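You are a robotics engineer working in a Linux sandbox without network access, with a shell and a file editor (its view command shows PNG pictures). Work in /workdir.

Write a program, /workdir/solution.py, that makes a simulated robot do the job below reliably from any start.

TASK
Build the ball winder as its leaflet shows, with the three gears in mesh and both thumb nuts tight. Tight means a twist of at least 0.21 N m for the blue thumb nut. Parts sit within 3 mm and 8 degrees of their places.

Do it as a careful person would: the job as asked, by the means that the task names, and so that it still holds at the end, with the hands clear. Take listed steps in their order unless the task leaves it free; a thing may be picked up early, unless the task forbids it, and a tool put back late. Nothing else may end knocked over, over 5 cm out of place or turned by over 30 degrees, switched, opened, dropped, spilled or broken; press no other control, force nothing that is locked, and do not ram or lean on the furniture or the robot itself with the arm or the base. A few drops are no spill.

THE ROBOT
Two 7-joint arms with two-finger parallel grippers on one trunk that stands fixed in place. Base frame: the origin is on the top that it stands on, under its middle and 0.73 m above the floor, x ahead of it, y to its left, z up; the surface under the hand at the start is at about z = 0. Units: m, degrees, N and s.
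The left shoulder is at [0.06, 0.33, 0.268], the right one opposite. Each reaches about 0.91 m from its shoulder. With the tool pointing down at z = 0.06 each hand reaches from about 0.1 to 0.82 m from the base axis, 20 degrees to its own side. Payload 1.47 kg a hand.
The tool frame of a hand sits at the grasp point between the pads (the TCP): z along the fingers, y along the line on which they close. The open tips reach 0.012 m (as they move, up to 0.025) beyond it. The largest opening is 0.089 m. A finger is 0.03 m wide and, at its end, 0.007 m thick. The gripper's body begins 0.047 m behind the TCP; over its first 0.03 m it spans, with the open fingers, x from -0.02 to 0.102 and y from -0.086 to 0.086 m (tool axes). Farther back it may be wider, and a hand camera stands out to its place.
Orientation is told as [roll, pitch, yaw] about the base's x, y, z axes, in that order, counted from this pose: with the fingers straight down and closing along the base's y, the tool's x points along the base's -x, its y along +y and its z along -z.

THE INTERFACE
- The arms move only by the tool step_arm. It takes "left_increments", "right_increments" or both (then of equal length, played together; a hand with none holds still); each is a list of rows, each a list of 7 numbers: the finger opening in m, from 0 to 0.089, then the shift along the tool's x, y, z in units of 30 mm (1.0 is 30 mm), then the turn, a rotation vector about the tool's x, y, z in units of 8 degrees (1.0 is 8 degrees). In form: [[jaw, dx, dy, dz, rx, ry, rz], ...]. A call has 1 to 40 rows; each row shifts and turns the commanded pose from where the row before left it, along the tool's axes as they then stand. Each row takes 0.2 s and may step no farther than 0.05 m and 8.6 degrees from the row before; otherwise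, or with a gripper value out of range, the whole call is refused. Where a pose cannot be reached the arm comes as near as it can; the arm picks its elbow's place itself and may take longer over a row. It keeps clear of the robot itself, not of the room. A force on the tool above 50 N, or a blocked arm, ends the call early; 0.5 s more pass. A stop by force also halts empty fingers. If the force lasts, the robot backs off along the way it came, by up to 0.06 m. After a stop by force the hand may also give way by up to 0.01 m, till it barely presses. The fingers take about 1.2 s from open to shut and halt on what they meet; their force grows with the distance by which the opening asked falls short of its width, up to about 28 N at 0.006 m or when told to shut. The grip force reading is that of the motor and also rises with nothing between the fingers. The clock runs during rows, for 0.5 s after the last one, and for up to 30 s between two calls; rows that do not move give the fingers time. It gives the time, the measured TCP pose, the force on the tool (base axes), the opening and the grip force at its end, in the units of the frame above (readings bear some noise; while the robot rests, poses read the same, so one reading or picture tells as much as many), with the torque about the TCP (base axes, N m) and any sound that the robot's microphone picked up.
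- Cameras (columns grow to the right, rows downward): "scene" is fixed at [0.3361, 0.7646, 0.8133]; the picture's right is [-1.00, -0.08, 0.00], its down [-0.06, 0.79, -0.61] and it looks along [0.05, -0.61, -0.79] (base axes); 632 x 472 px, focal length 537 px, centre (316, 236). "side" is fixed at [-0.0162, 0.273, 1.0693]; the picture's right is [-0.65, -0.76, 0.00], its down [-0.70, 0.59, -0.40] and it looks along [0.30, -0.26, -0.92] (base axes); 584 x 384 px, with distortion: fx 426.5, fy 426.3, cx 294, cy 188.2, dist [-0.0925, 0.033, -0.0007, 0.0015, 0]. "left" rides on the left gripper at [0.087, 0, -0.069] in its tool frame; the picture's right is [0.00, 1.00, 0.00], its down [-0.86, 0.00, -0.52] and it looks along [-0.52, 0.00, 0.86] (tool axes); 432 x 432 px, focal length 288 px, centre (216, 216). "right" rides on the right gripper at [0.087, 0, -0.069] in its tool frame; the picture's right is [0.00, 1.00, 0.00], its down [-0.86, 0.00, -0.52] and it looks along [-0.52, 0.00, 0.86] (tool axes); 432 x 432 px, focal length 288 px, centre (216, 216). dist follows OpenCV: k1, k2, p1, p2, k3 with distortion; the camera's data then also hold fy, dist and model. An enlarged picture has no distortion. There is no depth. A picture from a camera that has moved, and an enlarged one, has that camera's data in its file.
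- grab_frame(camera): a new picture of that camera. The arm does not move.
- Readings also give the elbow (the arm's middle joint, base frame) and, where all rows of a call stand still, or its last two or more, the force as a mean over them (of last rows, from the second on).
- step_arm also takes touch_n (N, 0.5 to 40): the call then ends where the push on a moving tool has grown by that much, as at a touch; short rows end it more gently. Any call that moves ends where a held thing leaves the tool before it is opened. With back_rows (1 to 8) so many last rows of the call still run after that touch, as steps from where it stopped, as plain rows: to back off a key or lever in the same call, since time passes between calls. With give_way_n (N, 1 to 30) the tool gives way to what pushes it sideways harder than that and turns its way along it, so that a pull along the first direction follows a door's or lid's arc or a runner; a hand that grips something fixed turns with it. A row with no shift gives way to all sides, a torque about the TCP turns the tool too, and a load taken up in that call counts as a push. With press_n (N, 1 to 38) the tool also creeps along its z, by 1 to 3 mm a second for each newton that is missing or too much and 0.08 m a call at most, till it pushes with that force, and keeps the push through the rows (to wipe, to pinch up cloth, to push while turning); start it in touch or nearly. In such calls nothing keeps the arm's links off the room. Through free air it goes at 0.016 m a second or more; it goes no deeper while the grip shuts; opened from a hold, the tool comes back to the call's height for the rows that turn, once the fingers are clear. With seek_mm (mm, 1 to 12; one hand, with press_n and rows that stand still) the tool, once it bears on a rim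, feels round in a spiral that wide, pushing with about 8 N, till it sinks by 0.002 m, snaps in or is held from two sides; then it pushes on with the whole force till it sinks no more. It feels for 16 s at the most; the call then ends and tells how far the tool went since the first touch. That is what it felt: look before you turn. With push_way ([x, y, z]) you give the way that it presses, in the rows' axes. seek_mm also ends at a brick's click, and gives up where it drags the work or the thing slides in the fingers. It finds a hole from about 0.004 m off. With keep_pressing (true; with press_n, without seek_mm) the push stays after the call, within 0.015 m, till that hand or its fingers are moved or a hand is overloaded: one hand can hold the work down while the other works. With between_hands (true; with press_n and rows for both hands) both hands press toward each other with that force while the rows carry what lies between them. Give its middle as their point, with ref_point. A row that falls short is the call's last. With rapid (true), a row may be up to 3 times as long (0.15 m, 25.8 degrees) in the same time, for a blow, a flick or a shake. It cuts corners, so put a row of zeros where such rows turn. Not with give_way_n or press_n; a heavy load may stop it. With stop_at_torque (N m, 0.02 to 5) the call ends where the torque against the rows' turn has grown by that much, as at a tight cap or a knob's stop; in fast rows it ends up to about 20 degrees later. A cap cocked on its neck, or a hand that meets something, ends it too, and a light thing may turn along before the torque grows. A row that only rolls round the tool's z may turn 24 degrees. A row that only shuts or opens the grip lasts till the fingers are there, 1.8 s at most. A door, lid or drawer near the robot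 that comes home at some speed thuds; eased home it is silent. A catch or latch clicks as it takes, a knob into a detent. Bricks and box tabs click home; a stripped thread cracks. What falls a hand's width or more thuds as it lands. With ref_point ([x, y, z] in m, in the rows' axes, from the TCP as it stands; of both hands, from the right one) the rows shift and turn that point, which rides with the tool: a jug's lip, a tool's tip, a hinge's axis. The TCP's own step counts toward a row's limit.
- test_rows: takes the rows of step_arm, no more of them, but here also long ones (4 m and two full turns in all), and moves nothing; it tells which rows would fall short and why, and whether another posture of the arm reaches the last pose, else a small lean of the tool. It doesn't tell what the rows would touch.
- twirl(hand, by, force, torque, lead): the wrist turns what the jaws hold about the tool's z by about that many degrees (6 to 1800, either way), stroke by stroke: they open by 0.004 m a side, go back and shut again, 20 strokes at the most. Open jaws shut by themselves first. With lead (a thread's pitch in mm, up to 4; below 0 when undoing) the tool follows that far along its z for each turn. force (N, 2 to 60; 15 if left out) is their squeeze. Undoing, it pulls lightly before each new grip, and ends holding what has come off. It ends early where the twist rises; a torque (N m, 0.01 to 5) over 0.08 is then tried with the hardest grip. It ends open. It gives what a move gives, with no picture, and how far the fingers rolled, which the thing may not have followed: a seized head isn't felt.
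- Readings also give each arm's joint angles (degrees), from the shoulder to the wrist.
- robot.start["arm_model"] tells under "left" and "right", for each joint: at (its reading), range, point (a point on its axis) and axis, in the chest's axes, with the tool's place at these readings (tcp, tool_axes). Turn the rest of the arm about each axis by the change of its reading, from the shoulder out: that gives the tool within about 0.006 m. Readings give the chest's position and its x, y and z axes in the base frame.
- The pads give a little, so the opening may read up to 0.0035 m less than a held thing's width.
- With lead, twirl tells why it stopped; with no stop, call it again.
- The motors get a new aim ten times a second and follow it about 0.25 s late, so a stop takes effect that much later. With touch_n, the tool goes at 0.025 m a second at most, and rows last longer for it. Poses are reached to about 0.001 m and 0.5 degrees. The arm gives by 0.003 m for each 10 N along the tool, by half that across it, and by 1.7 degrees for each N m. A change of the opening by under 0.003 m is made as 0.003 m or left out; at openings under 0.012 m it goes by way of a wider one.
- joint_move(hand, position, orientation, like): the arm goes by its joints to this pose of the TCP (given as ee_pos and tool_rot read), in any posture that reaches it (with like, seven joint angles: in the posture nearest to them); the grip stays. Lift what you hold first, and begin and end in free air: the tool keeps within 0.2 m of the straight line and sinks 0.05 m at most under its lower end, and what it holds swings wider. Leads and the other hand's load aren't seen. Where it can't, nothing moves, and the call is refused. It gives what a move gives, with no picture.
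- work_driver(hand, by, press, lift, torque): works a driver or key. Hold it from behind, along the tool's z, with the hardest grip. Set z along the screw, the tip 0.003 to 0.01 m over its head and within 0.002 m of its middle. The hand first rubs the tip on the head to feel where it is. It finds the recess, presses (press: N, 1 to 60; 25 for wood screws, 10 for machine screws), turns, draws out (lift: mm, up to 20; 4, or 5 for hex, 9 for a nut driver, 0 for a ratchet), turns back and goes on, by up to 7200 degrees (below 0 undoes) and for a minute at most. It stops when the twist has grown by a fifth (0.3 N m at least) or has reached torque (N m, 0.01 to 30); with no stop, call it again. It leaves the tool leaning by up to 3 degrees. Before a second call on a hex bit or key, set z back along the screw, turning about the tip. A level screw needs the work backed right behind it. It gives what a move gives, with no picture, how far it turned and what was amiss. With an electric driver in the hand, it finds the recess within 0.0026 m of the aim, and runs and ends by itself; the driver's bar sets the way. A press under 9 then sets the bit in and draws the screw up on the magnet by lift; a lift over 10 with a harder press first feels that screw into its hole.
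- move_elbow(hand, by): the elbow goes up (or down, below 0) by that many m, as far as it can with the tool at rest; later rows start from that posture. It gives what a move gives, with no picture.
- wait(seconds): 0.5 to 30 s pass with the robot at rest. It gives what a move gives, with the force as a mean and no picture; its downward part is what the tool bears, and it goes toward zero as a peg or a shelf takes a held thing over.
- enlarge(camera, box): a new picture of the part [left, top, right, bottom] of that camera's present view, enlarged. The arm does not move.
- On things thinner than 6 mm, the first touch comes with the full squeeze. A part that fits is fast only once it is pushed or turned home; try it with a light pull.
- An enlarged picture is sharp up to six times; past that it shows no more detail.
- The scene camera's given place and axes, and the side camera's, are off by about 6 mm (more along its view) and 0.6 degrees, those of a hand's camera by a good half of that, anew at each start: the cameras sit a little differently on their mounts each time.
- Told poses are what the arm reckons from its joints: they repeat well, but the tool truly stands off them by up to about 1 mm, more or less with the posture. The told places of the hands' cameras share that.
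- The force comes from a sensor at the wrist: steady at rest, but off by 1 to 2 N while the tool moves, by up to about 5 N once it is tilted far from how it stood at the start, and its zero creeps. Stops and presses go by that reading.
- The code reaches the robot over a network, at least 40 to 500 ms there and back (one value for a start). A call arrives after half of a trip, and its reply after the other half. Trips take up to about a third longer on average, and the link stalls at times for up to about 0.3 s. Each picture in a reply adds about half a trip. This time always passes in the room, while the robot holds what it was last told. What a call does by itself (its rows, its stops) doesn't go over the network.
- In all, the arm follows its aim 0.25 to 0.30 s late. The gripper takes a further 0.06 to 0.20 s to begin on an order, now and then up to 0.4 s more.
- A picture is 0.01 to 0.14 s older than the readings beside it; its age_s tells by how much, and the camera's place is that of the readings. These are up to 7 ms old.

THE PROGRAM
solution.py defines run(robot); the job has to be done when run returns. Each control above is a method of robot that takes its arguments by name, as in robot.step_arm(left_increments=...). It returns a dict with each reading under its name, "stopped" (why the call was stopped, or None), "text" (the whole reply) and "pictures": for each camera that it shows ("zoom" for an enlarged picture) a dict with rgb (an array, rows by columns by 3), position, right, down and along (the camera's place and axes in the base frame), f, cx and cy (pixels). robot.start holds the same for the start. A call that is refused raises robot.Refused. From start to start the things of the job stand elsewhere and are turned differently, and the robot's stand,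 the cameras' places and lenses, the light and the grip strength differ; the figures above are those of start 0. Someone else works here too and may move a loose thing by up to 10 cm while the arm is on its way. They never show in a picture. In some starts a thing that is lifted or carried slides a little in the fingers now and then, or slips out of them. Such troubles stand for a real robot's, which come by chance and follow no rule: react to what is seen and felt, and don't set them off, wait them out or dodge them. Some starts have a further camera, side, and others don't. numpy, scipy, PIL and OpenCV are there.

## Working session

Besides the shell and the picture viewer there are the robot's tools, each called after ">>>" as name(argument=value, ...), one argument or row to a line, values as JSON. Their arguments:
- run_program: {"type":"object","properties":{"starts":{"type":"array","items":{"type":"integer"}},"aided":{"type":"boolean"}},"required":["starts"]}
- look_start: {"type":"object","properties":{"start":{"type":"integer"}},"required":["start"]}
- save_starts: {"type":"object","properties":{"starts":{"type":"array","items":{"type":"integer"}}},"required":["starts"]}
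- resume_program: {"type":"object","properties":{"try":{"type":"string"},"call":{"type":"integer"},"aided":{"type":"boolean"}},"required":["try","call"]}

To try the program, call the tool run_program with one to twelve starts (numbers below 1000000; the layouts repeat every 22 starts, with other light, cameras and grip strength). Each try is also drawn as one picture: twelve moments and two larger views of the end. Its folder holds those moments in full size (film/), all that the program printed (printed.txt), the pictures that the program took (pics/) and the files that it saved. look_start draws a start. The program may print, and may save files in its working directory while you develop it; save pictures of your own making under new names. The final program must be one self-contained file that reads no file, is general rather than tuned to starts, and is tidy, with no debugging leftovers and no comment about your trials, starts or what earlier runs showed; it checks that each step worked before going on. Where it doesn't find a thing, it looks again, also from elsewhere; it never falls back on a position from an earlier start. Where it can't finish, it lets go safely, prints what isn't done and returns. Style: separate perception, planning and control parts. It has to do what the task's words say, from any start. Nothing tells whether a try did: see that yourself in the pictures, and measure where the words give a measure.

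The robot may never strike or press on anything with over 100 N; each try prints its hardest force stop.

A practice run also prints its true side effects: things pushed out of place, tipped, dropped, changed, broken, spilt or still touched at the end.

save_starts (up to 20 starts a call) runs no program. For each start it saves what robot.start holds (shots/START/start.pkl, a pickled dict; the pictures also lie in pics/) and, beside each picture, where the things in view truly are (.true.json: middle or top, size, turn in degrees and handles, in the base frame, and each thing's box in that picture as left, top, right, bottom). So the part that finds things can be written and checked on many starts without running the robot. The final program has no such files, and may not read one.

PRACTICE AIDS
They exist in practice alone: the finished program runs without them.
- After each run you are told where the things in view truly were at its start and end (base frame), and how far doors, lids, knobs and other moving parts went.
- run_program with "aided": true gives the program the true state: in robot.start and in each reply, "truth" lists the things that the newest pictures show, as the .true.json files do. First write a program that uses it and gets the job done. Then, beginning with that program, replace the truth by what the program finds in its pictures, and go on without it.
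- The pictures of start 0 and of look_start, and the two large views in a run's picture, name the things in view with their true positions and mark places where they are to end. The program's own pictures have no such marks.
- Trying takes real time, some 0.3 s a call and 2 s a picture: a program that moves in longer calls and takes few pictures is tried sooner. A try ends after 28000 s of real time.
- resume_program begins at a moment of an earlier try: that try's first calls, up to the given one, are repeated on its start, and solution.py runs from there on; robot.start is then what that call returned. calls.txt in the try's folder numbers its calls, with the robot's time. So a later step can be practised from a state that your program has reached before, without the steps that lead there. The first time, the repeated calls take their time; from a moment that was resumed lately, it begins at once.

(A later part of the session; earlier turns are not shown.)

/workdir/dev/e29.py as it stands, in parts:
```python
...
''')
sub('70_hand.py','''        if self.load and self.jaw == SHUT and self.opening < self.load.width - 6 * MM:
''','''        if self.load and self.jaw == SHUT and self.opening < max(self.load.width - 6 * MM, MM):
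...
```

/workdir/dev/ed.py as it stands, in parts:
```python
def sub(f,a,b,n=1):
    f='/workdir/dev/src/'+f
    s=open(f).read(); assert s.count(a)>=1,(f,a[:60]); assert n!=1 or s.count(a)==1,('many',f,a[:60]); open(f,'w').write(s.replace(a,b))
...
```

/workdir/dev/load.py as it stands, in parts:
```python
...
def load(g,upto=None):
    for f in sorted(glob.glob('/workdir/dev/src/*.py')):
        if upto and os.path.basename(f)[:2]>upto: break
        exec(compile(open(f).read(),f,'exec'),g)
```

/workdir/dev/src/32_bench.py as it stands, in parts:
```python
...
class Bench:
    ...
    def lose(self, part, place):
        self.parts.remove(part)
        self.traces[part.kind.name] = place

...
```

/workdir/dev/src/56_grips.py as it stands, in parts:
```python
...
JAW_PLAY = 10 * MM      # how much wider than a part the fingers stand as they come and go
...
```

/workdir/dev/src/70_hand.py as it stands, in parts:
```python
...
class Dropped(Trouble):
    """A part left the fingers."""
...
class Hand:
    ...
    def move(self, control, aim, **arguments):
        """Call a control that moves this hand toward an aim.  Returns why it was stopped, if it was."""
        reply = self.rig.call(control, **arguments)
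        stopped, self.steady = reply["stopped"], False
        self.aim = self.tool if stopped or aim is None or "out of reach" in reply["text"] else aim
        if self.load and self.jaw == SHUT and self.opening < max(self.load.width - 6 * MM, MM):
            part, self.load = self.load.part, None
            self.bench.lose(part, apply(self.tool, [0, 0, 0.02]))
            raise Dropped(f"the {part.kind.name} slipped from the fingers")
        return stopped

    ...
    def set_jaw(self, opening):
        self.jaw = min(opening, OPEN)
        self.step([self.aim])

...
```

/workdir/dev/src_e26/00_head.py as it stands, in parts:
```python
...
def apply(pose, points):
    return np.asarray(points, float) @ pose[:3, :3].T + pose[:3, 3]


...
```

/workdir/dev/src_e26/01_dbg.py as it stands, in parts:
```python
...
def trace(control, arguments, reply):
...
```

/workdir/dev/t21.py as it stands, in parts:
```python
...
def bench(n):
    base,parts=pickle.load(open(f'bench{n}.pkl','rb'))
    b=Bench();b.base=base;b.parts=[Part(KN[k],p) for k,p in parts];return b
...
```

>>> run_program(
  starts=[4,50,57,44],
)

```text
start 4: the program ran to its end; ended at 685 s after 428 calls; force stops 0; side effects: none; picture: runs/035_start4/film.png
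truly, at the start (base frame, m): flanged brass bush middle [0.187, 0.22, 0.024], turned 124.0 degrees; flanged brass bush middle [0.17, 0.114, 0.015], turned -179.0 degrees; flanged brass bush middle [0.423, 0.116, 0.024], turned 153.0 degrees; large crank gear middle [0.366, 0.354, 0.035], turned 178.0 degrees; white idler gear middle [0.487, 0.196, 0.022], turned 87.0 degrees; black spool gear middle [0.226, 0.297, 0.023], turned 18.0 degrees; steel axle washer middle [0.225, 0.03, 0.019], turned -90.0 degrees; steel axle washer middle [0.225, -0.03, 0.019], turned -90.0 degrees; crank grip middle [0.529, 0.299, 0.037], turned 86.0 degrees; slanted spool head middle [0.535, -0.367, 0.064], turned 145.0 degrees; spool disc middle [0.302, -0.319, 0.019], turned -145.0 degrees; winding spool middle [0.484, -0.302, 0.048], turned -110.0 degrees; wire yarn guide middle [0.335, -0.44, 0.08], turned -90.0 degrees; green tension post middle [0.501, -0.192, 0.035], turned -16.0 degrees; green tension post middle [0.173, -0.42, 0.026], turned 171.0 degrees; blue thumb nut middle [0.174, -0.135, 0.014], turned -18.0 degrees
truly, at the end (base frame, m): flanged brass bush middle [0.187, 0.22, 0.024], turned 124.0 degrees; flanged brass bush middle [0.17, 0.114, 0.015], turned -179.0 degrees; flanged brass bush middle [0.423, 0.116, 0.024], turned 153.0 degrees; large crank gear middle [0.366, 0.354, 0.035], turned 178.0 degrees; white idler gear middle [0.487, 0.196, 0.022], turned 87.0 degrees; black spool gear middle [0.226, 0.297, 0.023], turned 18.0 degrees; steel axle washer middle [0.225, 0.03, 0.019], turned -90.0 degrees; steel axle washer middle [0.225, -0.03, 0.019], turned -90.0 degrees; crank grip middle [0.529, 0.299, 0.037], turned 86.0 degrees; slanted spool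 head middle [0.535, -0.367, 0.064], turned 145.0 degrees; spool disc middle [0.302, -0.319, 0.019], turned -145.0 degrees; winding spool middle [0.484, -0.302, 0.048], turned -110.0 degrees; wire yarn guide middle [0.299, -0.186, 0.083], turned 89.0 degrees; green tension post middle [0.501, -0.192, 0.035], turned -16.0 degrees; green tension post middle [0.173, -0.42, 0.026], turned 171.0 degrees; blue thumb nut middle [0.174, -0.135, 0.014], turned -18.0 degrees
guide in
guide in
guide in

start 50: the program ran to its end; ended at 1590 s after 775 calls; force stops 0; side effects: winder guide on the floor; picture: runs/035_start50/film.png
truly, at the start (base frame, m): flanged brass bush middle [0.358, 0.36, 0.024], turned 129.0 degrees; flanged brass bush middle [0.529, 0.293, 0.024], turned 113.0 degrees; flanged brass bush middle [0.448, 0.288, 0.024], turned -109.0 degrees; large crank gear middle [0.35, 0.26, 0.035], turned -90.0 degrees; white idler gear middle [0.19, 0.305, 0.022], turned -2.0 degrees; black spool gear middle [0.201, 0.215, 0.023], turned 87.0 degrees; steel axle washer middle [0.225, 0.08, 0.019], turned -90.0 degrees; steel axle washer middle [0.225, 0.02, 0.019], turned -90.0 degrees; crank grip middle [0.258, 0.348, 0.037], turned -98.0 degrees; slanted spool head middle [0.467, -0.168, 0.064], turned 19.0 degrees; spool disc middle [0.484, -0.434, 0.019], turned -117.0 degrees; winding spool middle [0.531, -0.285, 0.048], turned 148.0 degrees; wire yarn guide middle [0.335, -0.39, 0.08], turned -90.0 degrees; green tension post middle [0.229, -0.296, 0.035], turned -14.0 degrees; green tension post middle [0.28, -0.427, 0.035], turned 50.0 degrees; blue thumb nut middle [0.384, -0.205, 0.02], turned -36.0 degrees
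truly, at the end (base frame, m): flanged brass bush middle [0.358, 0.36, 0.024], turned 129.0 degrees; flanged brass bush middle [0.529, 0.293, 0.024], turned 113.0 degrees; flanged brass bush middle [0.448, 0.288, 0.024], turned -109.0 degrees; large crank gear middle [0.35, 0.26, 0.035], turned -90.0 degrees; white idler gear middle [0.19, 0.305, 0.022], turned -2.0 degrees; black spool gear middle [0.201, 0.215, 0.023], turned 87.0 degrees; steel axle washer middle [0.225, 0.08, 0.019], turned -90.0 degrees; steel axle washer middle [0.225, 0.02, 0.019], turned -90.0 degrees; crank grip middle [0.258, 0.348, 0.037], turned -98.0 degrees; slanted spool head middle [0.467, -0.168, 0.064], turned 19.0 degrees; spool disc middle [0.484, -0.434, 0.019], turned -117.0 degrees; winding spool middle [0.531, -0.285, 0.048], turned 148.0 degrees; wire yarn guide middle [-0.394, -0.592, -0.724], turned 71.0 degrees; green tension post middle [0.229, -0.296, 0.035], turned -14.0 degrees; green tension post middle [0.28, -0.427, 0.035], turned 50.0 degrees; blue thumb nut middle [0.384, -0.205, 0.02], turned -36.0 degrees
guide in
guide in

start 57: the program ran to its end; ended at 2654 s after 1284 calls; force stops 0; side effects: none; picture: runs/035_start57/film.png
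truly, at the start (base frame, m): flanged brass bush middle [0.217, 0.445, 0.024], turned 93.0 degrees; flanged brass bush middle [0.34, 0.22, 0.024], turned 70.0 degrees; flanged brass bush middle [0.264, 0.261, 0.024], turned -113.0 degrees; large crank gear middle [0.469, 0.301, 0.035], turned -68.0 degrees; white idler gear middle [0.489, 0.476, 0.02], turned 81.0 degrees; black spool gear middle [0.322, 0.387, 0.023], turned -47.0 degrees; steel axle washer middle [0.225, 0.13, 0.019], turned -90.0 degrees; steel axle washer middle [0.225, 0.07, 0.019], turned -90.0 degrees; crank grip middle [0.476, 0.076, 0.037], turned 137.0 degrees; slanted spool head middle [0.235, -0.331, 0.064], turned -71.0 degrees; spool disc middle [0.496, -0.341, 0.019], turned 105.0 degrees; winding spool middle [0.117, 0.07, 0.016], turned -94.0 degrees; wire yarn guide middle [0.335, -0.34, 0.08], turned -90.0 degrees; green tension post middle [0.445, -0.082, 0.035], turned -87.0 degrees; green tension post middle [0.385, -0.15, 0.035], turned -137.0 degrees; blue thumb nut middle [0.312, -0.228, 0.02], turned -88.0 degrees
truly, at the end (base frame, m): flanged brass bush middle [0.217, 0.445, 0.024], turned 93.0 degrees; flanged brass bush middle [0.34, 0.22, 0.024], turned 70.0 degrees; flanged brass bush middle [0.264, 0.261, 0.024], turned -113.0 degrees; large crank gear middle [0.469, 0.301, 0.035], turned -68.0 degrees; white idler gear middle [0.489, 0.476, 0.02], turned 81.0 degrees; black spool gear middle [0.322, 0.387, 0.023], turned -47.0 degrees; steel axle washer middle [0.225, 0.13, 0.019], turned -90.0 degrees; steel axle washer middle [0.225, 0.07, 0.019], turned -90.0 degrees; crank grip middle [0.476, 0.076, 0.037], turned 137.0 degrees; slanted spool head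 middle [0.235, -0.331, 0.064], turned -71.0 degrees; spool disc middle [0.496, -0.341, 0.019], turned 105.0 degrees; winding spool middle [0.117, 0.07, 0.016], turned -94.0 degrees; wire yarn guide middle [0.333, -0.124, 0.026], turned 129.0 degrees; green tension post middle [0.445, -0.082, 0.035], turned -87.0 degrees; green tension post middle [0.385, -0.15, 0.035], turned -137.0 degrees; blue thumb nut middle [0.312, -0.228, 0.02], turned -88.0 degrees
guide in
guide in

start 44: the program ran to its end; ended at 1376 s after 530 calls; force stops 0; side effects: none; picture: runs/035_start44/film.png
truly, at the start (base frame, m): flanged brass bush middle [0.232, 0.357, 0.024], turned -105.0 degrees; flanged brass bush middle [0.431, 0.221, 0.024], turned -127.0 degrees; flanged brass bush middle [0.17, -0.012, 0.015], turned -179.0 degrees; large crank gear middle [0.336, 0.287, 0.035], turned 174.0 degrees; white idler gear middle [0.419, 0.481, 0.019], turned -95.0 degrees; black spool gear middle [0.502, 0.204, 0.023], turned 38.0 degrees; steel axle washer middle [0.225, 0.13, 0.019], turned -90.0 degrees; steel axle washer middle [0.225, 0.07, 0.019], turned -90.0 degrees; crank grip middle [0.474, 0.398, 0.037], turned -114.0 degrees; slanted spool head middle [0.193, -0.27, 0.064], turned 132.0 degrees; spool disc middle [0.485, -0.096, 0.019], turned 123.0 degrees; winding spool middle [0.265, -0.374, 0.048], turned 123.0 degrees; wire yarn guide middle [0.335, -0.34, 0.08], turned -90.0 degrees; green tension post middle [0.175, 0.099, 0.026], turned 56.0 degrees; green tension post middle [0.428, -0.244, 0.035], turned 66.0 degrees; blue thumb nut middle [0.504, 0.051, 0.02], turned 95.0 degrees
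truly, at the end (base frame, m): flanged brass bush middle [0.232, 0.357, 0.024], turned -105.0 degrees; flanged brass bush middle [0.431, 0.221, 0.024], turned -127.0 degrees; flanged brass bush middle [0.17, -0.012, 0.015], turned -179.0 degrees; large crank gear middle [0.336, 0.287, 0.035], turned 174.0 degrees; white idler gear middle [0.419, 0.481, 0.019], turned -95.0 degrees; black spool gear middle [0.502, 0.204, 0.023], turned 38.0 degrees; steel axle washer middle [0.225, 0.13, 0.019], turned -90.0 degrees; steel axle washer middle [0.225, 0.07, 0.019], turned -90.0 degrees; crank grip middle [0.474, 0.398, 0.037], turned -114.0 degrees; slanted spool head middle [0.193, -0.27, 0.064], turned 132.0 degrees; spool disc middle [0.485, -0.096, 0.019], turned 123.0 degrees; winding spool middle [0.265, -0.374, 0.048], turned 123.0 degrees; wire yarn guide middle [0.275, -0.014, 0.037], turned 125.0 degrees; green tension post middle [0.175, 0.099, 0.026], turned 56.0 degrees; green tension post middle [0.446, -0.216, 0.017], turned 149.0 degrees; blue thumb nut middle [0.504, 0.051, 0.02], turned 95.0 degrees
guide in
```

```bash
cd /workdir/runs; for s in 4 50 57 44; do echo "=== $s"; grep -E "INJECT|TROUBLE|RECOVER|SHOVE|CRASH|plan |Impasse|set down" 035_start$s/notes.txt | cut -c1-150 | head -44; done
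```

```text
=== 4
#140 INJECT drop (333.37 -439.99 159.79) tilt 0.42@75 yaw 89.4
#142 TROUBLE the yarn guide slipped from the fingers
#164 plan yarn guide right STAGED cost 7.0 (0.00 24.83 42.83) tilt 120.00@-90 yaw -90.0
#188 set down yarn guide (324.31 199.77 9.30) tilt 0.00@0 yaw 150.0 (325.00 200.23 9.29) tilt 0.27@-139 yaw 149.7 stopped in row 19 (right hand): the 
#191 plan yarn guide right direct cost 5.4 (-8.41 0.00 46.00) tilt 150.00@-0 yaw -0.0
#210 plan yarn guide right direct cost 5.4 (-8.41 0.00 46.00) tilt 150.00@-0 yaw -0.0
#248 INJECT guide in
#268 TROUBLE the yarn guide does not lie as it did
#269 plan yarn guide right direct cost 9.0 (-14.57 0.00 46.77) tilt 120.00@-0 yaw -0.0
#287 INJECT guide in
#311 INJECT drop (317.28 -352.06 160.20) tilt 0.32@167 yaw -86.9
#313 TROUBLE the yarn guide slipped from the fingers
#339 plan yarn guide right direct cost 6.6 (-20.38 0.00 47.37) tilt 135.00@-0 yaw -0.0
#355 TROUBLE there is no way to set the yarn guide down as it is held
#365 set down yarn guide (324.31 199.77 9.30) tilt 0.00@0 yaw 60.0 (323.92 199.80 8.09) tilt 0.08@-84 yaw 60.2 stopped in row 20 (right hand): the for
#368 plan yarn guide right direct cost 7.3 (-14.57 0.00 50.77) tilt 120.00@-0 yaw -0.0
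#384 plan yarn guide right direct cost 7.4 (-14.57 0.00 50.77) tilt 120.00@-0 yaw -0.0
#422 INJECT guide in
=== 50
#135 INJECT drop (334.52 -389.04 160.87) tilt 0.03@-154 yaw 90.1
#137 TROUBLE the yarn guide slipped from the fingers
#160 plan yarn guide right STAGED cost 9.3 (-23.35 0.00 42.77) tilt 120.00@-0 yaw -0.0
#189 set down yarn guide (484.07 189.78 9.30) tilt 0.00@0 yaw 15.0 (485.02 190.53 7.81) tilt 0.08@162 yaw 14.9 stopped in row 20 (right hand): the for
#192 plan yarn guide right direct cost 4.8 (-8.41 0.00 50.00) tilt 150.00@-0 yaw -0.0
#210 plan yarn guide right direct cost 4.8 (-8.41 0.00 50.00) tilt 150.00@-0 yaw -0.0
#245 INJECT guide in
#274 INJECT drop (349.23 -378.17 160.57) tilt 0.33@-112 yaw 90.7
#276 TROUBLE the yarn guide slipped from the fingers
#299 plan yarn guide right STAGED cost 8.2 (-23.35 0.00 42.77) tilt 120.00@-0 yaw -0.0
#324 set down yarn guide (484.07 189.78 9.30) tilt 0.00@0 yaw 105.0 (484.40 189.78 8.60) tilt 0.07@-149 yaw 105.2 stopped in row 20 (right hand): the 
#327 plan yarn guide right direct cost 4.8 (-8.41 0.00 50.00) tilt 150.00@-0 yaw -0.0
#344 plan yarn guide right direct cost 4.8 (-8.41 0.00 50.00) tilt 150.00@-0 yaw -0.0
#382 INJECT guide in
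#414 INJECT drop (322.19 -305.35 159.68) tilt 0.37@-80 yaw -89.3
#416 TROUBLE the yarn guide slipped from the fingers
#439 plan yarn guide right STAGED cost 6.4 (0.00 24.01 47.46) tilt 135.00@-90 yaw -90.0
#467 TROUBLE the yarn guide slipped from the fingers
#766 CRASH Traceback (most recent call last):
    raise Impasse(f"the {step.kind.name} is nowhere to be seen")
<run_path>.Impasse: the yarn guide is nowhere to be seen
=== 57
#132 INJECT drop (334.53 -339.86 160.42) tilt 1.92@-86 yaw 91.1
#134 TROUBLE a hand is not free
#145 set down yarn guide (405.38 -260.71 9.30) tilt 0.00@0 yaw -45.0 (405.64 -260.59 27.47) tilt 0.15@-34 yaw -44.9 stopped in row 6 (right hand): the
#154 plan yarn guide left direct cost 3.5 (0.00 8.47 46.11) tilt 150.00@-90 yaw 90.0
#184 plan yarn guide right direct cost 6.6 (-20.38 0.00 45.37) tilt 135.00@-0 yaw -0.0
#219 INJECT guide in
#253 INJECT drop (300.08 -86.67 160.82) tilt 0.21@-45 yaw 90.9
#255 TROUBLE the yarn guide slipped from the fingers
#296 TROUBLE there is no way to take the yarn guide
#306 SHOVE yarn guide left (308.68 -94.40 73.96) tilt 160.00@90 yaw 79.4 [-0. -0. -1.] [-9.55 -54.16 0.00]
#317 TROUBLE there is no way to take the yarn guide
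#346 plan yarn guide left STAGED cost 3.6 (0.00 23.95 22.41) tilt 105.00@-90 yaw 90.0
#372 set down yarn guide (356.70 -240.69 15.30) tilt 90.00@0 yaw 90.0 (356.77 -241.31 14.32) tilt 89.96@0 yaw 90.0 stopped in row 21 (left hand): the 
#380 plan yarn guide right STAGED cost 4.6 (0.00 24.01 45.46) tilt 135.00@-90 yaw -90.0
#400 plan yarn guide right STAGED cost 4.6 (0.00 24.01 45.46) tilt 135.00@-90 yaw -90.0
#424 set down yarn guide (425.35 -240.69 9.30) tilt 0.00@0 yaw -135.0 (424.59 -240.56 8.86) tilt 0.14@-53 yaw -135.0 stopped in row 19 (right hand): t
#427 plan yarn guide right direct cost 3.7 (-8.41 0.00 46.00) tilt 150.00@-0 yaw -0.0
#447 plan yarn guide right direct cost 3.7 (-8.41 0.00 46.00) tilt 150.00@-0 yaw -0.0
#484 INJECT guide in
#517 INJECT drop (300.33 -88.01 160.33) tilt 0.48@-43 yaw 90.5
#519 TROUBLE the yarn guide slipped from the fingers
#568 TROUBLE there is no way to take the yarn guide
#580 SHOVE yarn guide right (330.32 66.45 60.84) tilt 140.00@-90 yaw 77.0 [-0.17 -0.98  0.  ] [-9.55 -54.16 0.00]
#589 TROUBLE there is no way to take the yarn guide
#634 TROUBLE there is no way to take the yarn guide
#643 SHOVE yarn guide left (309.43 -69.59 73.39) tilt 160.00@45 yaw 168.3 [-0. -0. -1.] [-9.55 -54.16 0.00]
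#657 TROUBLE there is no way to take the yarn guide
#706 TROUBLE there is no way to take the yarn guide
#720 SHOVE yarn guide left (292.60 -74.10 70.88) tilt 160.00@90 yaw -9.4 [-0. -0. -1.] [-9.55 -54.16 0.00]
#731 TROUBLE there is no way to take the yarn guide
#927 TROUBLE there is no way to take the yarn guide
#939 SHOVE yarn guide left (289.92 -93.13 71.31) tilt 160.00@90 yaw 170.6 [-0. -0. -1.] [-9.55 -54.16 0.00]
#957 TROUBLE there is no way to take the yarn guide
#1000 TROUBLE there is no way to take the yarn guide
#1011 SHOVE yarn guide left (310.17 -108.05 74.65) tilt 160.00@-0 yaw 169.4 [-0. -0. -1.] [-9.55 -54.16 0.00]
#1024 TROUBLE there is no way to take the yarn guide
#1279 CRASH Traceback (most recent call last):
    raise Impasse(f"the {step.kind.name} is nowhere to be seen")
<run_path>.Impasse: the yarn guide is nowhere to be seen
=== 44
#133 INJECT drop (334.93 -339.20 160.55) tilt 1.58@-100 yaw 89.0
#135 TROUBLE a hand is not free
#148 set down yarn guide (344.23 -201.07 9.30) tilt 0.00@0 yaw -45.0 (344.78 -201.21 26.17) tilt 0.14@121 yaw -44.8 stopped in row 7 (right hand): the
#157 plan yarn guide left direct cost 3.7 (0.00 8.47 50.11) tilt 150.00@-90 yaw 90.0
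#208 plan yarn guide right direct cost 7.4 (-22.51 0.00 45.37) tilt 135.00@-0 yaw -0.0
#242 INJECT guide in
#277 INJECT drop (301.49 -86.03 160.90) tilt 0.21@-3 yaw 90.0
#279 TROUBLE the yarn guide slipped from the fingers
#342 TROUBLE there is no way to take the yarn guide
#362 TROUBLE there is no way to take the yarn guide
#374 TROUBLE there is no way to take the yarn guide
#384 TROUBLE there is no way to take the yarn guide
#396 TROUBLE there is no way to take the yarn guide
#408 TROUBLE there is no way to take the yarn guide
#420 TROUBLE there is no way to take the yarn guide
#432 TROUBLE there is no way to take the yarn guide
#444 TROUBLE there is no way to take the yarn guide
#456 TROUBLE there is no way to take the yarn guide
#466 TROUBLE there is no way to take the yarn guide
#478 TROUBLE there is no way to take the yarn guide
#490 TROUBLE there is no way to take the yarn guide
#501 TROUBLE there is no way to take the yarn guide
#513 TROUBLE there is no way to take the yarn guide
#524 TROUBLE there is no way to take the yarn guide
#524 CRASH Traceback (most recent call last):
    raise Impasse(last)
<run_path>.Impasse: there is no way to take the yarn guide
```

```bash
cd /workdir/runs; awk -F'[# ]' '$2>=439 && $2<=470' 035_start50/notes.txt | cut -c1-175 | head -20;  awk -F'[# ]' '$2>=455 && $2<=470' 035_start50/trace.txt | cut -c1-150 | head -30; sed -n 104,173p ../dev/src/54_route.py
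```

```text
#439 study yarn guide 3 score 0.68 support 0.68 (306.78 -280.86 21.99) tilt 91.49@-89 yaw 130.4 -> (307.67 -290.91 15.30) tilt 89.73@-89 yaw 0.9
#439 plan yarn guide right STAGED cost 6.4 (0.00 24.01 47.46) tilt 135.00@-90 yaw -90.0
#450 remeasure yarn guide 4 score 0.62 0.63 support 0.62 0.68 (307.67 -290.91 15.30) tilt 89.73@-89 yaw 0.9 -> (308.46 -289.79 15.88) tilt 89.96@-89 yaw 0.9 OK
#453 gripped yarn guide True opening 15.9 of 16.0 (-17.02 0.19 50.83) tilt 135.14@-0 yaw -90.1 F [ 0.6  0.3 -0.2]
#456 in hand yarn guide support 0.71 (0.50 -0.33 0.59) tilt 0.07@-58 yaw -0.2
#460 REFUSED joint_move it found no way there; nothing moved
#465 in hand yarn guide support 0.77 (-0.02 -0.65 -1.18) tilt 0.15@-109 yaw -0.0
#467 TROUBLE the yarn guide slipped from the fingers
#468 search yarn guide
#468 REFUSED joint_move it found no way there; nothing moved
#455 919.4 wait right 0 {'seconds': 0.6} [309.20 -337.20 68.70] [-0.1, -45.1, 90.9] F [0.3, 0.6, -0.4] M [-0.06, 0.03, 0.05] jaw 0.0159 27.9 None 
#457 922.5 step_arm right 6 {} [309.20 -337.50 188.20] [-0.1, -45.1, 91.0] F [0.1, 0.5, -0.4] M [-0.04, 0.0, 0.05] jaw 0.0159 27.9 None 
#458 926.3 joint_move right 0 {} [463.00 -429.40 279.10] [42.6, -5.5, 146.6] F [0.0, 0.4, -0.3] M [-0.05, -0.05, 0.0] jaw 0.0159 27.7 None 
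#459 929.7 joint_move right 0 {} [661.10 -25.50 505.20] [10.9, 50.3, -117.3] F [0.5, 0.3, -0.6] M [0.01, 0.03, 0.07] jaw 0.0159 27.7 None 
#460 932.1 joint_move right 0 {} [642.20 152.20 367.60] [11.7, 65.4, -116.3] F [0.7, 0.6, -0.8] M [0.05, 0.01, 0.1] jaw 0.0159 27.8 None 
#461 934.1 joint_move right 0 {} [579.40 177.40 277.40] [2.2, 60.0, -131.3] F [0.4, 0.2, -0.3] M [0.02, 0.03, 0.09] jaw 0.0159 27.8 None 
#462 935.9 joint_move right 0 {} [466.90 172.50 207.20] [0.2, 45.1, -135.1] F [-0.2, 0.0, -1.4] M [0.05, -0.04, 0.06] jaw 0.0159 27.5 None 
#463 938.4 step_arm right 7 {} [466.20 172.70 83.40] [0.1, 44.9, -135.0] F [0.5, 0.5, -0.9] M [0.01, 0.02, 0.06] jaw 0.0159 27.8 None 
#464 939.9 wait right 0 {'seconds': 0.6} [466.20 172.70 83.70] [0.2, 44.9, -135.0] F [0.7, 0.5, -0.9] M [0.01, 0.04, 0.07] jaw 0.0159 27.3 None 
#466 941.9 step_arm right 1 {} [466.30 171.70 83.70] [0.2, 44.9, -135.0] F [0.7, 0.4, -0.8] M [0.0, 0.05, 0.08] jaw 0.0159 27.9 None 
#467 943.9 step_arm right 20 {'touch_n': 3} [466.80 172.30 72.70] [0.2, 45.1, -135.0] F [0.1, -0.1, 2.4] M [0.01, 0.01, 0.06] jaw 0.0041 21.3 stopped 
#468 946.1 step_arm right 6 {} [466.40 172.40 188.10] [0.1, 44.9, -135.0] F [0.6, 0.6, -0.7] M [-0.01, 0.04, 0.05] jaw 0.0041 25.1 None 
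#469 948.4 joint_move right 0 {} [538.60 157.50 271.60] [-32.7, 49.9, -170.8] F [0.8, 0.4, -0.3] M [-0.02, 0.06, 0.09] jaw 0.0041 25.8 None 
#470 950.0 joint_move right 0 {} [580.50 124.20 346.60] [-55.9, 39.3, 166.9] F [0.9, 0.4, -0.4] M [0.02, 0.05, 0.12] jaw 0.0041 24.9 None 
    def route(self, start, end, cloud, tries=400):
        """Postures to pass through, joint by joint in straight lines, or None."""
        if self.obstacles.clearance(cloud, self.arm.tools(start)) < 0:
            free = self._way_out(start, cloud)
            rest = free is not None and self.route(free, end, cloud, tries)
            return [free] + rest if rest else None
        ends = np.array([start, end])
        gap = min(self.TRAVEL_GAP, 0.8 * self.obstacles.clearance(cloud, self.arm.tools(ends)))
        link_gap = min(self.LINK_GAP, self.link_gaps(ends, cloud).min() - 2 * MM)
        if gap < 0:
            return None

        def passable(a, b):
            return self.passable(a, b, cloud, gap, link_gap)

        if passable(start, end):
            return [end]
        for rise in (0.04, 0.08, 0.13, 0.2):
            raised = [self.follow(q, [shifted(self.arm.tools(q)[0], rise * k * EZ) for k in (0.5, 1)])
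                      for q in ends]
            if raised[0] is not None and raised[1] is not None:
                path = [start, raised[0][-1], raised[1][-1], end]
                if all(passable(a, b) for a, b in zip(path, path[1:])):
                    return self._shortened(path, passable)
        path = self._grow_trees(start, end, passable, tries)
        return path and self._shortened(path, passable)

    def _way_out(self, joints, cloud):
        """The nearest posture with some room round the hand, for a hand that starts without."""
        for reach, way in itertools.product((0.02, 0.04, 0.07), (EZ, EY, -EY, EX, -EX)):
            path = self.follow(joints, [shifted(self.arm.tools(joints)[0], reach * way)], checked=1)
            if path is not None and self.obstacles.clearance(cloud, self.arm.tools(path[-1])) > 8 * MM:
                return path[-1]
        return None

    def _grow_trees(self, start, end, passable, tries):
        random = np.random.default_rng(0)
        trees = [[(start, None)], [(end, None)]]

        def extend(tree, goal, reach):
            node = min(tree, key=lambda n: distance(n[0], goal))
            step = goal - node[0]
            joints = node[0] + step * min(1, reach / max(np.linalg.norm(step), 1e-9))
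            if passable(node[0], joints):
                tree.append((joints, node))
                return tree[-1]
            return None

        def branch(node):
            return [] if node is None else [node[0]] + branch(node[1])

        for attempt in range(tries):
            blend = start + random.random() * (end - start)
            goal = blend + random.normal(0, 20 + attempt / 8, 7)
            goal = np.clip(goal, self.arm.limits[:, 0] + 5, self.arm.limits[:, 1] - 5)
            side = attempt % 2
            grown = extend(trees[side], goal, 45)
            met = grown and extend(trees[1 - side], grown[0], 1e6)
            if met:
                path = branch(grown)[::-1] + branch(met)[1:]
                return path[::-1] if side else path
        return None

    @staticmethod
    def _shortened(path, passable):
        short, i = [], 0
        while i < len(path) - 1:
            i = next((j for j in range(len(path) - 1, i + 1, -1) if passable(path[i], path[j])), i + 1)
            short.append(path[i])
        return short
```

```bash
cd /workdir/runs; cat > ../dev/t84.py <<'EOF'
import glob,re,numpy as np,collections
rows=[];slips=[]
for d in sorted(glob.glob('/workdir/runs/0[23][0-9]_start*')):
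    k=int(d.split('/')[-1][:3])
    if k<24 or k in(32,34,35): continue
    try: N=open(d+'/notes.txt').read().splitlines();T=open(d+'/trace.txt').read().splitlines()
    except: continue
    P={}
    for l in T:
        m=re.match(r'#(\d+) ([\d.]+) (\w+) (\w+) .*?\[([-\d.]+) ([-\d.]+) ([-\d.]+)\] \[',l)
        if m: P[int(m[1])]=(float(m[2]),m[3],np.array([float(m[i]) for i in (5,6,7)]))
    g=None;inj=-9
    for l in N:
        if not l.startswith('#'): continue
        n=int(l.split()[0][1:])
        if 'INJECT' in l: inj=n
        m=re.match(r'#\d+ gripped (.*?) True',l)
        if m: g=(n,m[1])
        if g and ('lined up' in l or 'slipped' in l):
            pts=[P[i] for i in range(g[0],n+1) if i in P]
            xyz=np.array([p[2] for p in pts])
            if 'lined' in l: rows.append((g[1],xyz[:,2].max(),np.linalg.norm(np.diff(xyz,axis=0),axis=1).sum(),pts[-1][0]-pts[0][0],xyz[:,0].min(),xyz[:,0].max(),np.abs(xyz[:,1]).max()))
            elif n-inj>4: slips.append((d.split('/')[-1],n,g[1],n-g[0],'%.0fs'%(pts[-1][0]-pts[0][0]),pts[-1][1],xyz[-1]))
            g=None
A=np.array([r[1:] for r in rows]);print(len(rows))
for name,i in (('zmax',0),('len',1),('t',2),('xmin',3),('xmax',4),('|y|',5)): print(name,np.percentile(A[:,i],[0,5,25,50,75,90,97,100]).round())
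for k in sorted({r[0] for r in rows}):
    B=np.array([r[1:] for r in rows if r[0]==k]);print(k,len(B),'z',np.percentile(B[:,0],[50,90,100]).round(),'len',np.percentile(B[:,1],[50,90]).round())
for s in slips: print(*s)
EOF
python3 ../dev/t84.py
```

```text
562
zmax [185. 185. 197. 219. 306. 427. 521. 935.]
len [ 180.  363.  423.  544.  850. 1212. 1448. 2509.]
t [ 11.  13.  16.  20.  24.  28.  32. 100.]
xmin [125. 174. 225. 303. 354. 355. 355. 374.]
xmax [240. 306. 356. 443. 510. 578. 642. 698.]
|y| [ 12.  62. 143. 256. 354. 440. 514. 588.]
brass bush 121 z [202. 378. 557.] len [ 593. 1181.]
crank gear 45 z [299. 485. 935.] len [ 586. 1230.]
crank grip 31 z [207. 319. 363.] len [ 545. 1090.]
idler gear 36 z [208. 455. 522.] len [ 701. 1171.]
spool disc 28 z [224. 278. 414.] len [556. 614.]
spool gear 36 z [268. 502. 602.] len [ 832. 1340.]
spool head 29 z [240. 413. 726.] len [ 539. 1186.]
tension post 51 z [292. 450. 687.] len [ 614. 1145.]
thumb nut 65 z [200. 321. 607.] len [ 449. 1001.]
washer 69 z [186. 198. 518.] len [368. 397.]
winding spool 27 z [232. 292. 458.] len [455. 806.]
yarn guide 24 z [371. 474. 598.] len [1249. 1455.]
026_start1 304 idler gear 4 6s step_arm [443.6 408.3 198.9]
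026_start20 432 crank gear 6 10s joint_move [402.2 347.9 222.8]
027_start14 253 brass bush 4 4s step_arm [197.7 364.  138.5]
027_start20 225 brass bush 4 6s step_arm [206.7 223.6 208.8]
028_start8 501 thumb nut 7 12s joint_move [250.   79.1 191.8]
028_start8 624 spool head 4 6s step_arm [504.2 -55.4 180.2]
028_start8 820 winding spool 6 13s joint_move [ 484.2 -164.7  231.1]
030_start15 139 brass bush 6 9s joint_move [356.1 -25.  191.9]
030_start15 394 idler gear 10 13s joint_move [618.8 292.7 443. ]
030_start21 464 idler gear 4 5s step_arm [473.5 435.5 177.6]
030_start21 929 spool disc 6 10s joint_move [ 437.1 -298.   218.7]
031_start18 1100 tension post 1 2s step_arm [ 466.5 -252.7   64.7]
031_start4 219 brass bush 6 9s joint_move [298.2 128.2 185.6]
031_start4 574 washer 6 10s joint_move [305.2  16.2 205.5]
033_start4 185 brass bush 4 5s step_arm [358.1 125.2 152.9]
033_start4 786 crank grip 6 10s joint_move [435.3 121.6 204.1]
033_start45 407 spool gear 5 7s joint_move [372.9 428.2 216.9]
033_start59 328 idler gear 4 6s step_arm [225.3 472.5 201.8]
```

```bash
cd /workdir/dev; cat > e30.py <<'EOF'
from ed import *
sub('70_hand.py','''            part, self.load = self.load.part, None
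            self.bench.lose(part, apply(self.tool, [0, 0, 0.02]))
            raise Dropped(f"the {part.kind.name} slipped from the fingers")
''','''            load, self.load = self.load, None
            self.bench.lose(load.part, apply(self.tool, [0, 0, 0.02]))
            self.set_jaw(load.width + JAW_PLAY)     # they may have shut on a thinner piece of it
            raise Dropped(f"the {load.part.kind.name} slipped from the fingers")
''')
EOF
python3 e30.py; python3 build.py; cp -r src src_e30; cat src/20_view.py | sed -n 1,266p
```

```text
# =============================================================================
# PERCEPTION
# =============================================================================

CAMERA_IN_TOOL = make_pose([0.087, 0, -0.069],
                           np.array([[0, 1, 0], unit([-0.8556, 0, -0.5177]),
                                     unit([-0.5177, 0, 0.8556])]).T)
TINTS = np.array([[1, -1, 0], [0, -0.8, 0.8], [0.053, 0.053, 0.053]], np.float32)
EDGE_COLOURS = np.array([[0.2, 0.35, 0.15], [0.9, -0.9, 0], [0.4, 0.4, -0.8]], np.float32)


def tints(rgb):
    """Colours as two ratios, which hardly depend on the light, and a weakly weighted brightness."""
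    return np.log(np.asarray(rgb, np.float32) + 8) @ TINTS.T


@functools.cache
def colour_odds(material):
    """How likely the material is to show each colour of a 64 x 64 x 64 table."""
    scatter, *shades = MATERIALS[material]
    shades = tints(shades)
    colours = tints(np.indices((64, 64, 64)).reshape(3, -1).T * 4 + 1.5)
    misses = []
    for start, run in zip(shades, np.diff(shades, axis=0)):
        share = np.clip((colours - start) @ run / (run @ run), 0, 1)
        misses.append(((colours - start - share[:, None] * run) ** 2).sum(1))
    volume = scatter ** 2 * (distance(shades[0], shades[-1]) + 2.7 * scatter)
    return (1 + np.min(misses, axis=0) / (2 * scatter) ** 2) ** -3 / volume


@functools.cache
def likeness_table(material):
    """From 0 to 1: how much each colour speaks for the material, before each of the BACKDROPS."""
    own = colour_odds(material) + 0.09 * colour_odds("steel") * (material in GLOSSY)
    others = np.max([colour_odds(m) for m in MATERIALS if m != material and m not in BACKDROPS[-1]], axis=0)
    rivals = [0.12 * others + sum(colour_odds(m) for m in grounds if m != material) for grounds in BACKDROPS]
    return np.array([own / (own + rival) for rival in rivals], np.float32)


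@dataclass
class Optics:
    """How one camera differs from its data sheet, and the base's pose once that is known."""
    mount_error: np.ndarray = field(default_factory=lambda: np.eye(4))
    gains: np.ndarray = field(default_factory=lambda: np.ones(3))
    base: np.ndarray = None

    def balance_on_mat(self, views):
        """Set the colour gains so that the mat shows its usual tint."""
        pixels = np.vstack([view.rgb[(view.backdrop == 0) & ~view.hidden][::7] for view in views])
        cast = np.median(tints(pixels), 0) - tints(MATERIALS["mat"][2])
        self.gains = np.exp(np.linalg.solve(TINTS, -cast * [1, 1, 0]))


class View:
    """A picture together with the pose of the camera that took it.

    The screens are (shape, pose) pairs of things that stand in the camera's way.
    """

    def __init__(self, picture, optics, screens=()):
        self.picture, self.optics = picture, optics
        self.rgb = picture["rgb"]
        self.f = picture["f"]
        self.centre = np.array([picture["cx"], picture["cy"]]) - 0.5
        self.size = np.array(self.rgb.shape[1::-1])
        axes = np.array([picture["right"], picture["down"], picture["along"]], float).T
        self.told = make_pose(picture["position"], Rotation.from_matrix(axes).as_matrix())
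        self.pose = self.told @ optics.mount_error
        self.screens = [screen for screen in screens if self.may_show(*screen)]
        self._smoothed, self._likeness = {}, {}

    def renewed(self):
        """The same picture under the camera's latest calibration."""
        return View(self.picture, self.optics, self.screens)

    def may_show(self, shape, pose):
        sight = apply(pose, shape.middle) - self.eye
        half_field = angle_between(*self.rays([(0, 0), self.size])) / 2
        size = np.degrees(np.arcsin(min(1, shape.reach / np.linalg.norm(sight))))
        return size == 90 or angle_between(sight, self.rays(self.size / 2)) < half_field + size + 2

    @property
    def eye(self):
        return self.pose[:3, 3]

    @property
    def tool(self):
        return self.told @ inverse(CAMERA_IN_TOOL)

    def project(self, points):
        local = (np.asarray(points) - self.eye) @ self.pose[:3, :3]
        return self.centre + self.f * local[..., :2] / np.maximum(local[..., 2:], 1e-3)

    def rays(self, pixels):
        flat = (np.asarray(pixels, float) - self.centre) / self.f
        return unit(np.concatenate([flat, np.ones_like(flat[..., :1])], -1) @ self.pose[:3, :3].T)

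    def on_level(self, pixels, z):
        rays = self.rays(pixels)
        return self.eye + rays * (z - self.eye[2]) / np.minimum(rays[..., 2:], -1e-3)

    def inside(self, pixels, border=2):
        return ((pixels >= border) & (pixels <= self.size - 1 - border)).all(-1)

    def scale(self, point):
        """Pixels per metre at a point."""
        return self.f / max((point - self.eye) @ self.pose[:3, 2], 1e-3)

    def smoothed(self, sigma):
        """The picture as brightness and two colour differences, blurred."""
        if sigma not in self._smoothed:
            opponent = self.rgb.astype(np.float32) @ EDGE_COLOURS.T
            self._smoothed[sigma] = cv2.GaussianBlur(opponent, (0, 0), sigma)
        return self._smoothed[sigma]

    def likeness(self, material):
        if material not in self._likeness:
            self._likeness = {material: likeness_table(material).ravel()[self.colour_numbers]}
        return self._likeness[material]

    def colour_numbers(self):
        """Each pixel's place in a likeness table."""
        soft = cv2.GaussianBlur(self.rgb, (0, 0), 0.8)
        balanced = np.clip(np.where(soft > 250, soft, (soft + 8.0) * self.optics.gains - 8), 0, 255)
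        return np.dstack([self.backdrop, balanced // 4]).astype(np.int32) @ 64 ** np.arange(3, -1, -1, np.int32)

    def backdrop(self):
        """For each pixel, which of the BACKDROPS it shows where no part stands."""
        labels = np.full(self.rgb.shape[:2], len(BACKDROPS) - 1, np.uint8)
        if self.optics.base is not None:
            pixels = np.indices(labels.shape)[::-1].transpose(1, 2, 0)
            off_mat = beyond(MAT_AREA, self.optics.base, self.on_level(pixels, MAT_LEVEL))
            labels[off_mat < -2 * MM], labels[off_mat > 6 * MM] = 0, 1
            labels[self.mask([(BASE_SHAPE, self.optics.base)], MM)] = len(BACKDROPS) - 1
        return labels

    def mask(self, things, grow=0.0, above=-1.0):
        """The silhouette, grown by some metres, of what reaches above a level of some (shape, pose) pairs."""
        mask = np.zeros(self.rgb.shape[:2], np.uint8)
        for shape, pose in things:
            if not self.may_show(shape, pose):
                continue
            rim = int(round(2 * grow * min(self.scale(apply(pose, shape.middle)), 25 * self.f)))
            for solid in shape.solids:
                corners = apply(pose, solid)
                if corners[:, 2].max() > above and ((corners - self.eye) @ self.pose[:3, 2]).min() > 3 * MM:
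                    paint_hull(mask, self.project(corners), rim)
        return mask > 0

    def free(self, screens, ground, grow=0.0):
        """The pixels in which nothing known can hide a thing that lies at a ground level."""
        return ~(self.hidden | self.mask(screens, grow, ground + 5 * MM))

    def hidden(self):
        return self.mask(self.screens, 2.5 * MM)


def paint_hull(mask, pixels, rim=0):
    hull = cv2.convexHull((np.clip(pixels, -5e4, 5e4) * 8).round().astype(np.int32))
    cv2.fillConvexPoly(mask, hull, 1, shift=3)
    if rim > 1:
        cv2.polylines(mask, [hull], True, 1, rim, shift=3)


def sample(image, pixels):
    pixels = pixels.astype(np.float32)
    return cv2.remap(image, pixels[..., 0], pixels[..., 1], cv2.INTER_LINEAR,
                     borderMode=cv2.BORDER_REPLICATE)


@dataclass
class Edges:
    """The edges of a shape that one view should show."""
    index: np.ndarray      # which of the shape's edge samples
    points: np.ndarray
    pixels: np.ndarray
    normals: np.ndarray    # across the edge in the picture; outward on the outline
    outline: np.ndarray
    weights: np.ndarray    # length in pixels that each sample stands for
    plain: np.ndarray      # false on mirrors


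def screens_before(view, shape, pose, screens, margin=0.0):
    """Those of the view's own screens, and of the given ones, that may hide some of a shape."""
    middle = apply(pose, shape.middle)
    return [(other, place) for other, place in (*view.screens, *screens)
            if other.may_hide(*apply(inverse(place), [view.eye, middle]), shape.reach + margin)]


def expected_edges(view, shape, pose, screens):
    index, outline = shape.visible_edges(apply(inverse(pose), view.eye))
    points = apply(pose, shape.points[index])
    pixels = view.project(points)
    keep = view.inside(pixels, 3)
    for other, place in screens:
        local = inverse(place)
        keep[keep] = ~other.crossings(apply(local, view.eye), apply(local, points[keep]), 0.25 * MM)[0]
    index, outline, points, pixels = index[keep], outline[keep], points[keep], pixels[keep]
    steps = (shape.tangents[index] * shape.lengths[index, None]) @ pose[:3, :3].T
    along = view.project(points + steps) - pixels
    normals = unit(along[:, ::-1] * [1, -1])
    outward = (shape.left[index] + shape.right[index]) @ pose[:3, :3].T
    flip = ((view.project(points + 0.1 * MM * outward) - pixels) * normals).sum(1) < 0
    normals[flip] *= -1
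    return Edges(index, points, pixels, normals, outline, np.linalg.norm(along, axis=1), shape.plain[index])


def edge_profiles(view, edges, reach):
    """Look across each expected edge, up to reach pixels away.

    Returns the offsets and pixels looked at, the contrast at each, and how strong an edge peaks there.
    """
    step = 1.0 if reach > 5 else 0.5
    offsets = np.arange(-reach - 2 * step, reach + 2.1 * step, step)
    line = edges.pixels[:, None] + offsets[:, None] * edges.normals[:, None]
    side = (edges.normals[:, ::-1] * [1, -1])[:, None]
    image = view.smoothed(1.5 if reach > 5 else 0.9)
    before, after = sample(image, line - 1.2 * side), sample(image, line + 1.2 * side)
    colours = (before + after) / 2
    gain = np.sqrt(60 / (colours[:, 1:-1, 0] + 25))
    across = np.linalg.norm(colours[:, 2:] - colours[:, :-2], axis=2) / (2 * step) * gain
    lengthways = np.linalg.norm(after - before, axis=2)[:, 1:-1] / 2.4 * gain
    peaks = (across[:, 1:-1] >= across[:, :-2]) & (across[:, 1:-1] > across[:, 2:])
    return offsets[2:-2], line[:, 2:-2], across, np.maximum(across - 1.5 * lengthways, 0)[:, 1:-1] * peaks


def edge_quality(strength):
    return strength ** 2 / (strength ** 2 + 4.0)


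def find_edges(view, edges, reach, colour=None):
    """Look across each expected edge for the real one, up to reach pixels away.

    With a colour, only the outline counts: where that material ends or, for the mat, begins.
    Returns the offsets in pixels and a confidence from 0 to 1.
    """
    offsets, line, across, strength = edge_profiles(view, edges, reach)
    step, quality = offsets[1] - offsets[0], edge_quality(strength)
    merit = quality * (1 + strength) ** 0.3 * np.exp(-0.5 * (offsets / (0.6 * reach)) ** 2)
    if colour:
        inside = (sample(view.likeness(colour), line) - 0.5) * (-1 if colour == "mat" else 1)
        gain = np.cumsum(inside, axis=1) * step
        quality *= edges.outline[:, None] * np.exp((gain - gain.max(1, keepdims=True)) / 2.5)
        merit = quality * (1 + strength) ** 0.3
    best = merit.argmax(1)
    rows = np.arange(len(best))
    low, peak, high = (across[rows, best + k] for k in range(3))
    fraction = np.clip(0.5 * (low - high) / np.minimum(low - 2 * peak + high, -1e-6), -0.5, 0.5)
    return offsets[best] + fraction * step, quality[rows, best]


def edge_gradients(view, edges):
    """How each edge sample moves across its edge, in pixels, as its point moves."""
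    local = (edges.points - view.eye) @ view.pose[:3, :3]
    slope = -(edges.normals * local[:, :2]).sum(1) / local[:, 2]
    return (np.column_stack([edges.normals, slope]) * view.f / local[:, 2:]) @ view.pose[:3, :3].T


def edge_weights(edges, offsets, confidence, reach):
    agreement = 1 / (1 + (offsets / (0.35 * reach)) ** 2)
    return confidence * agreement * np.minimum(edges.weights, 12) / 12 * np.where(edges.outline, 1, 0.6)
```

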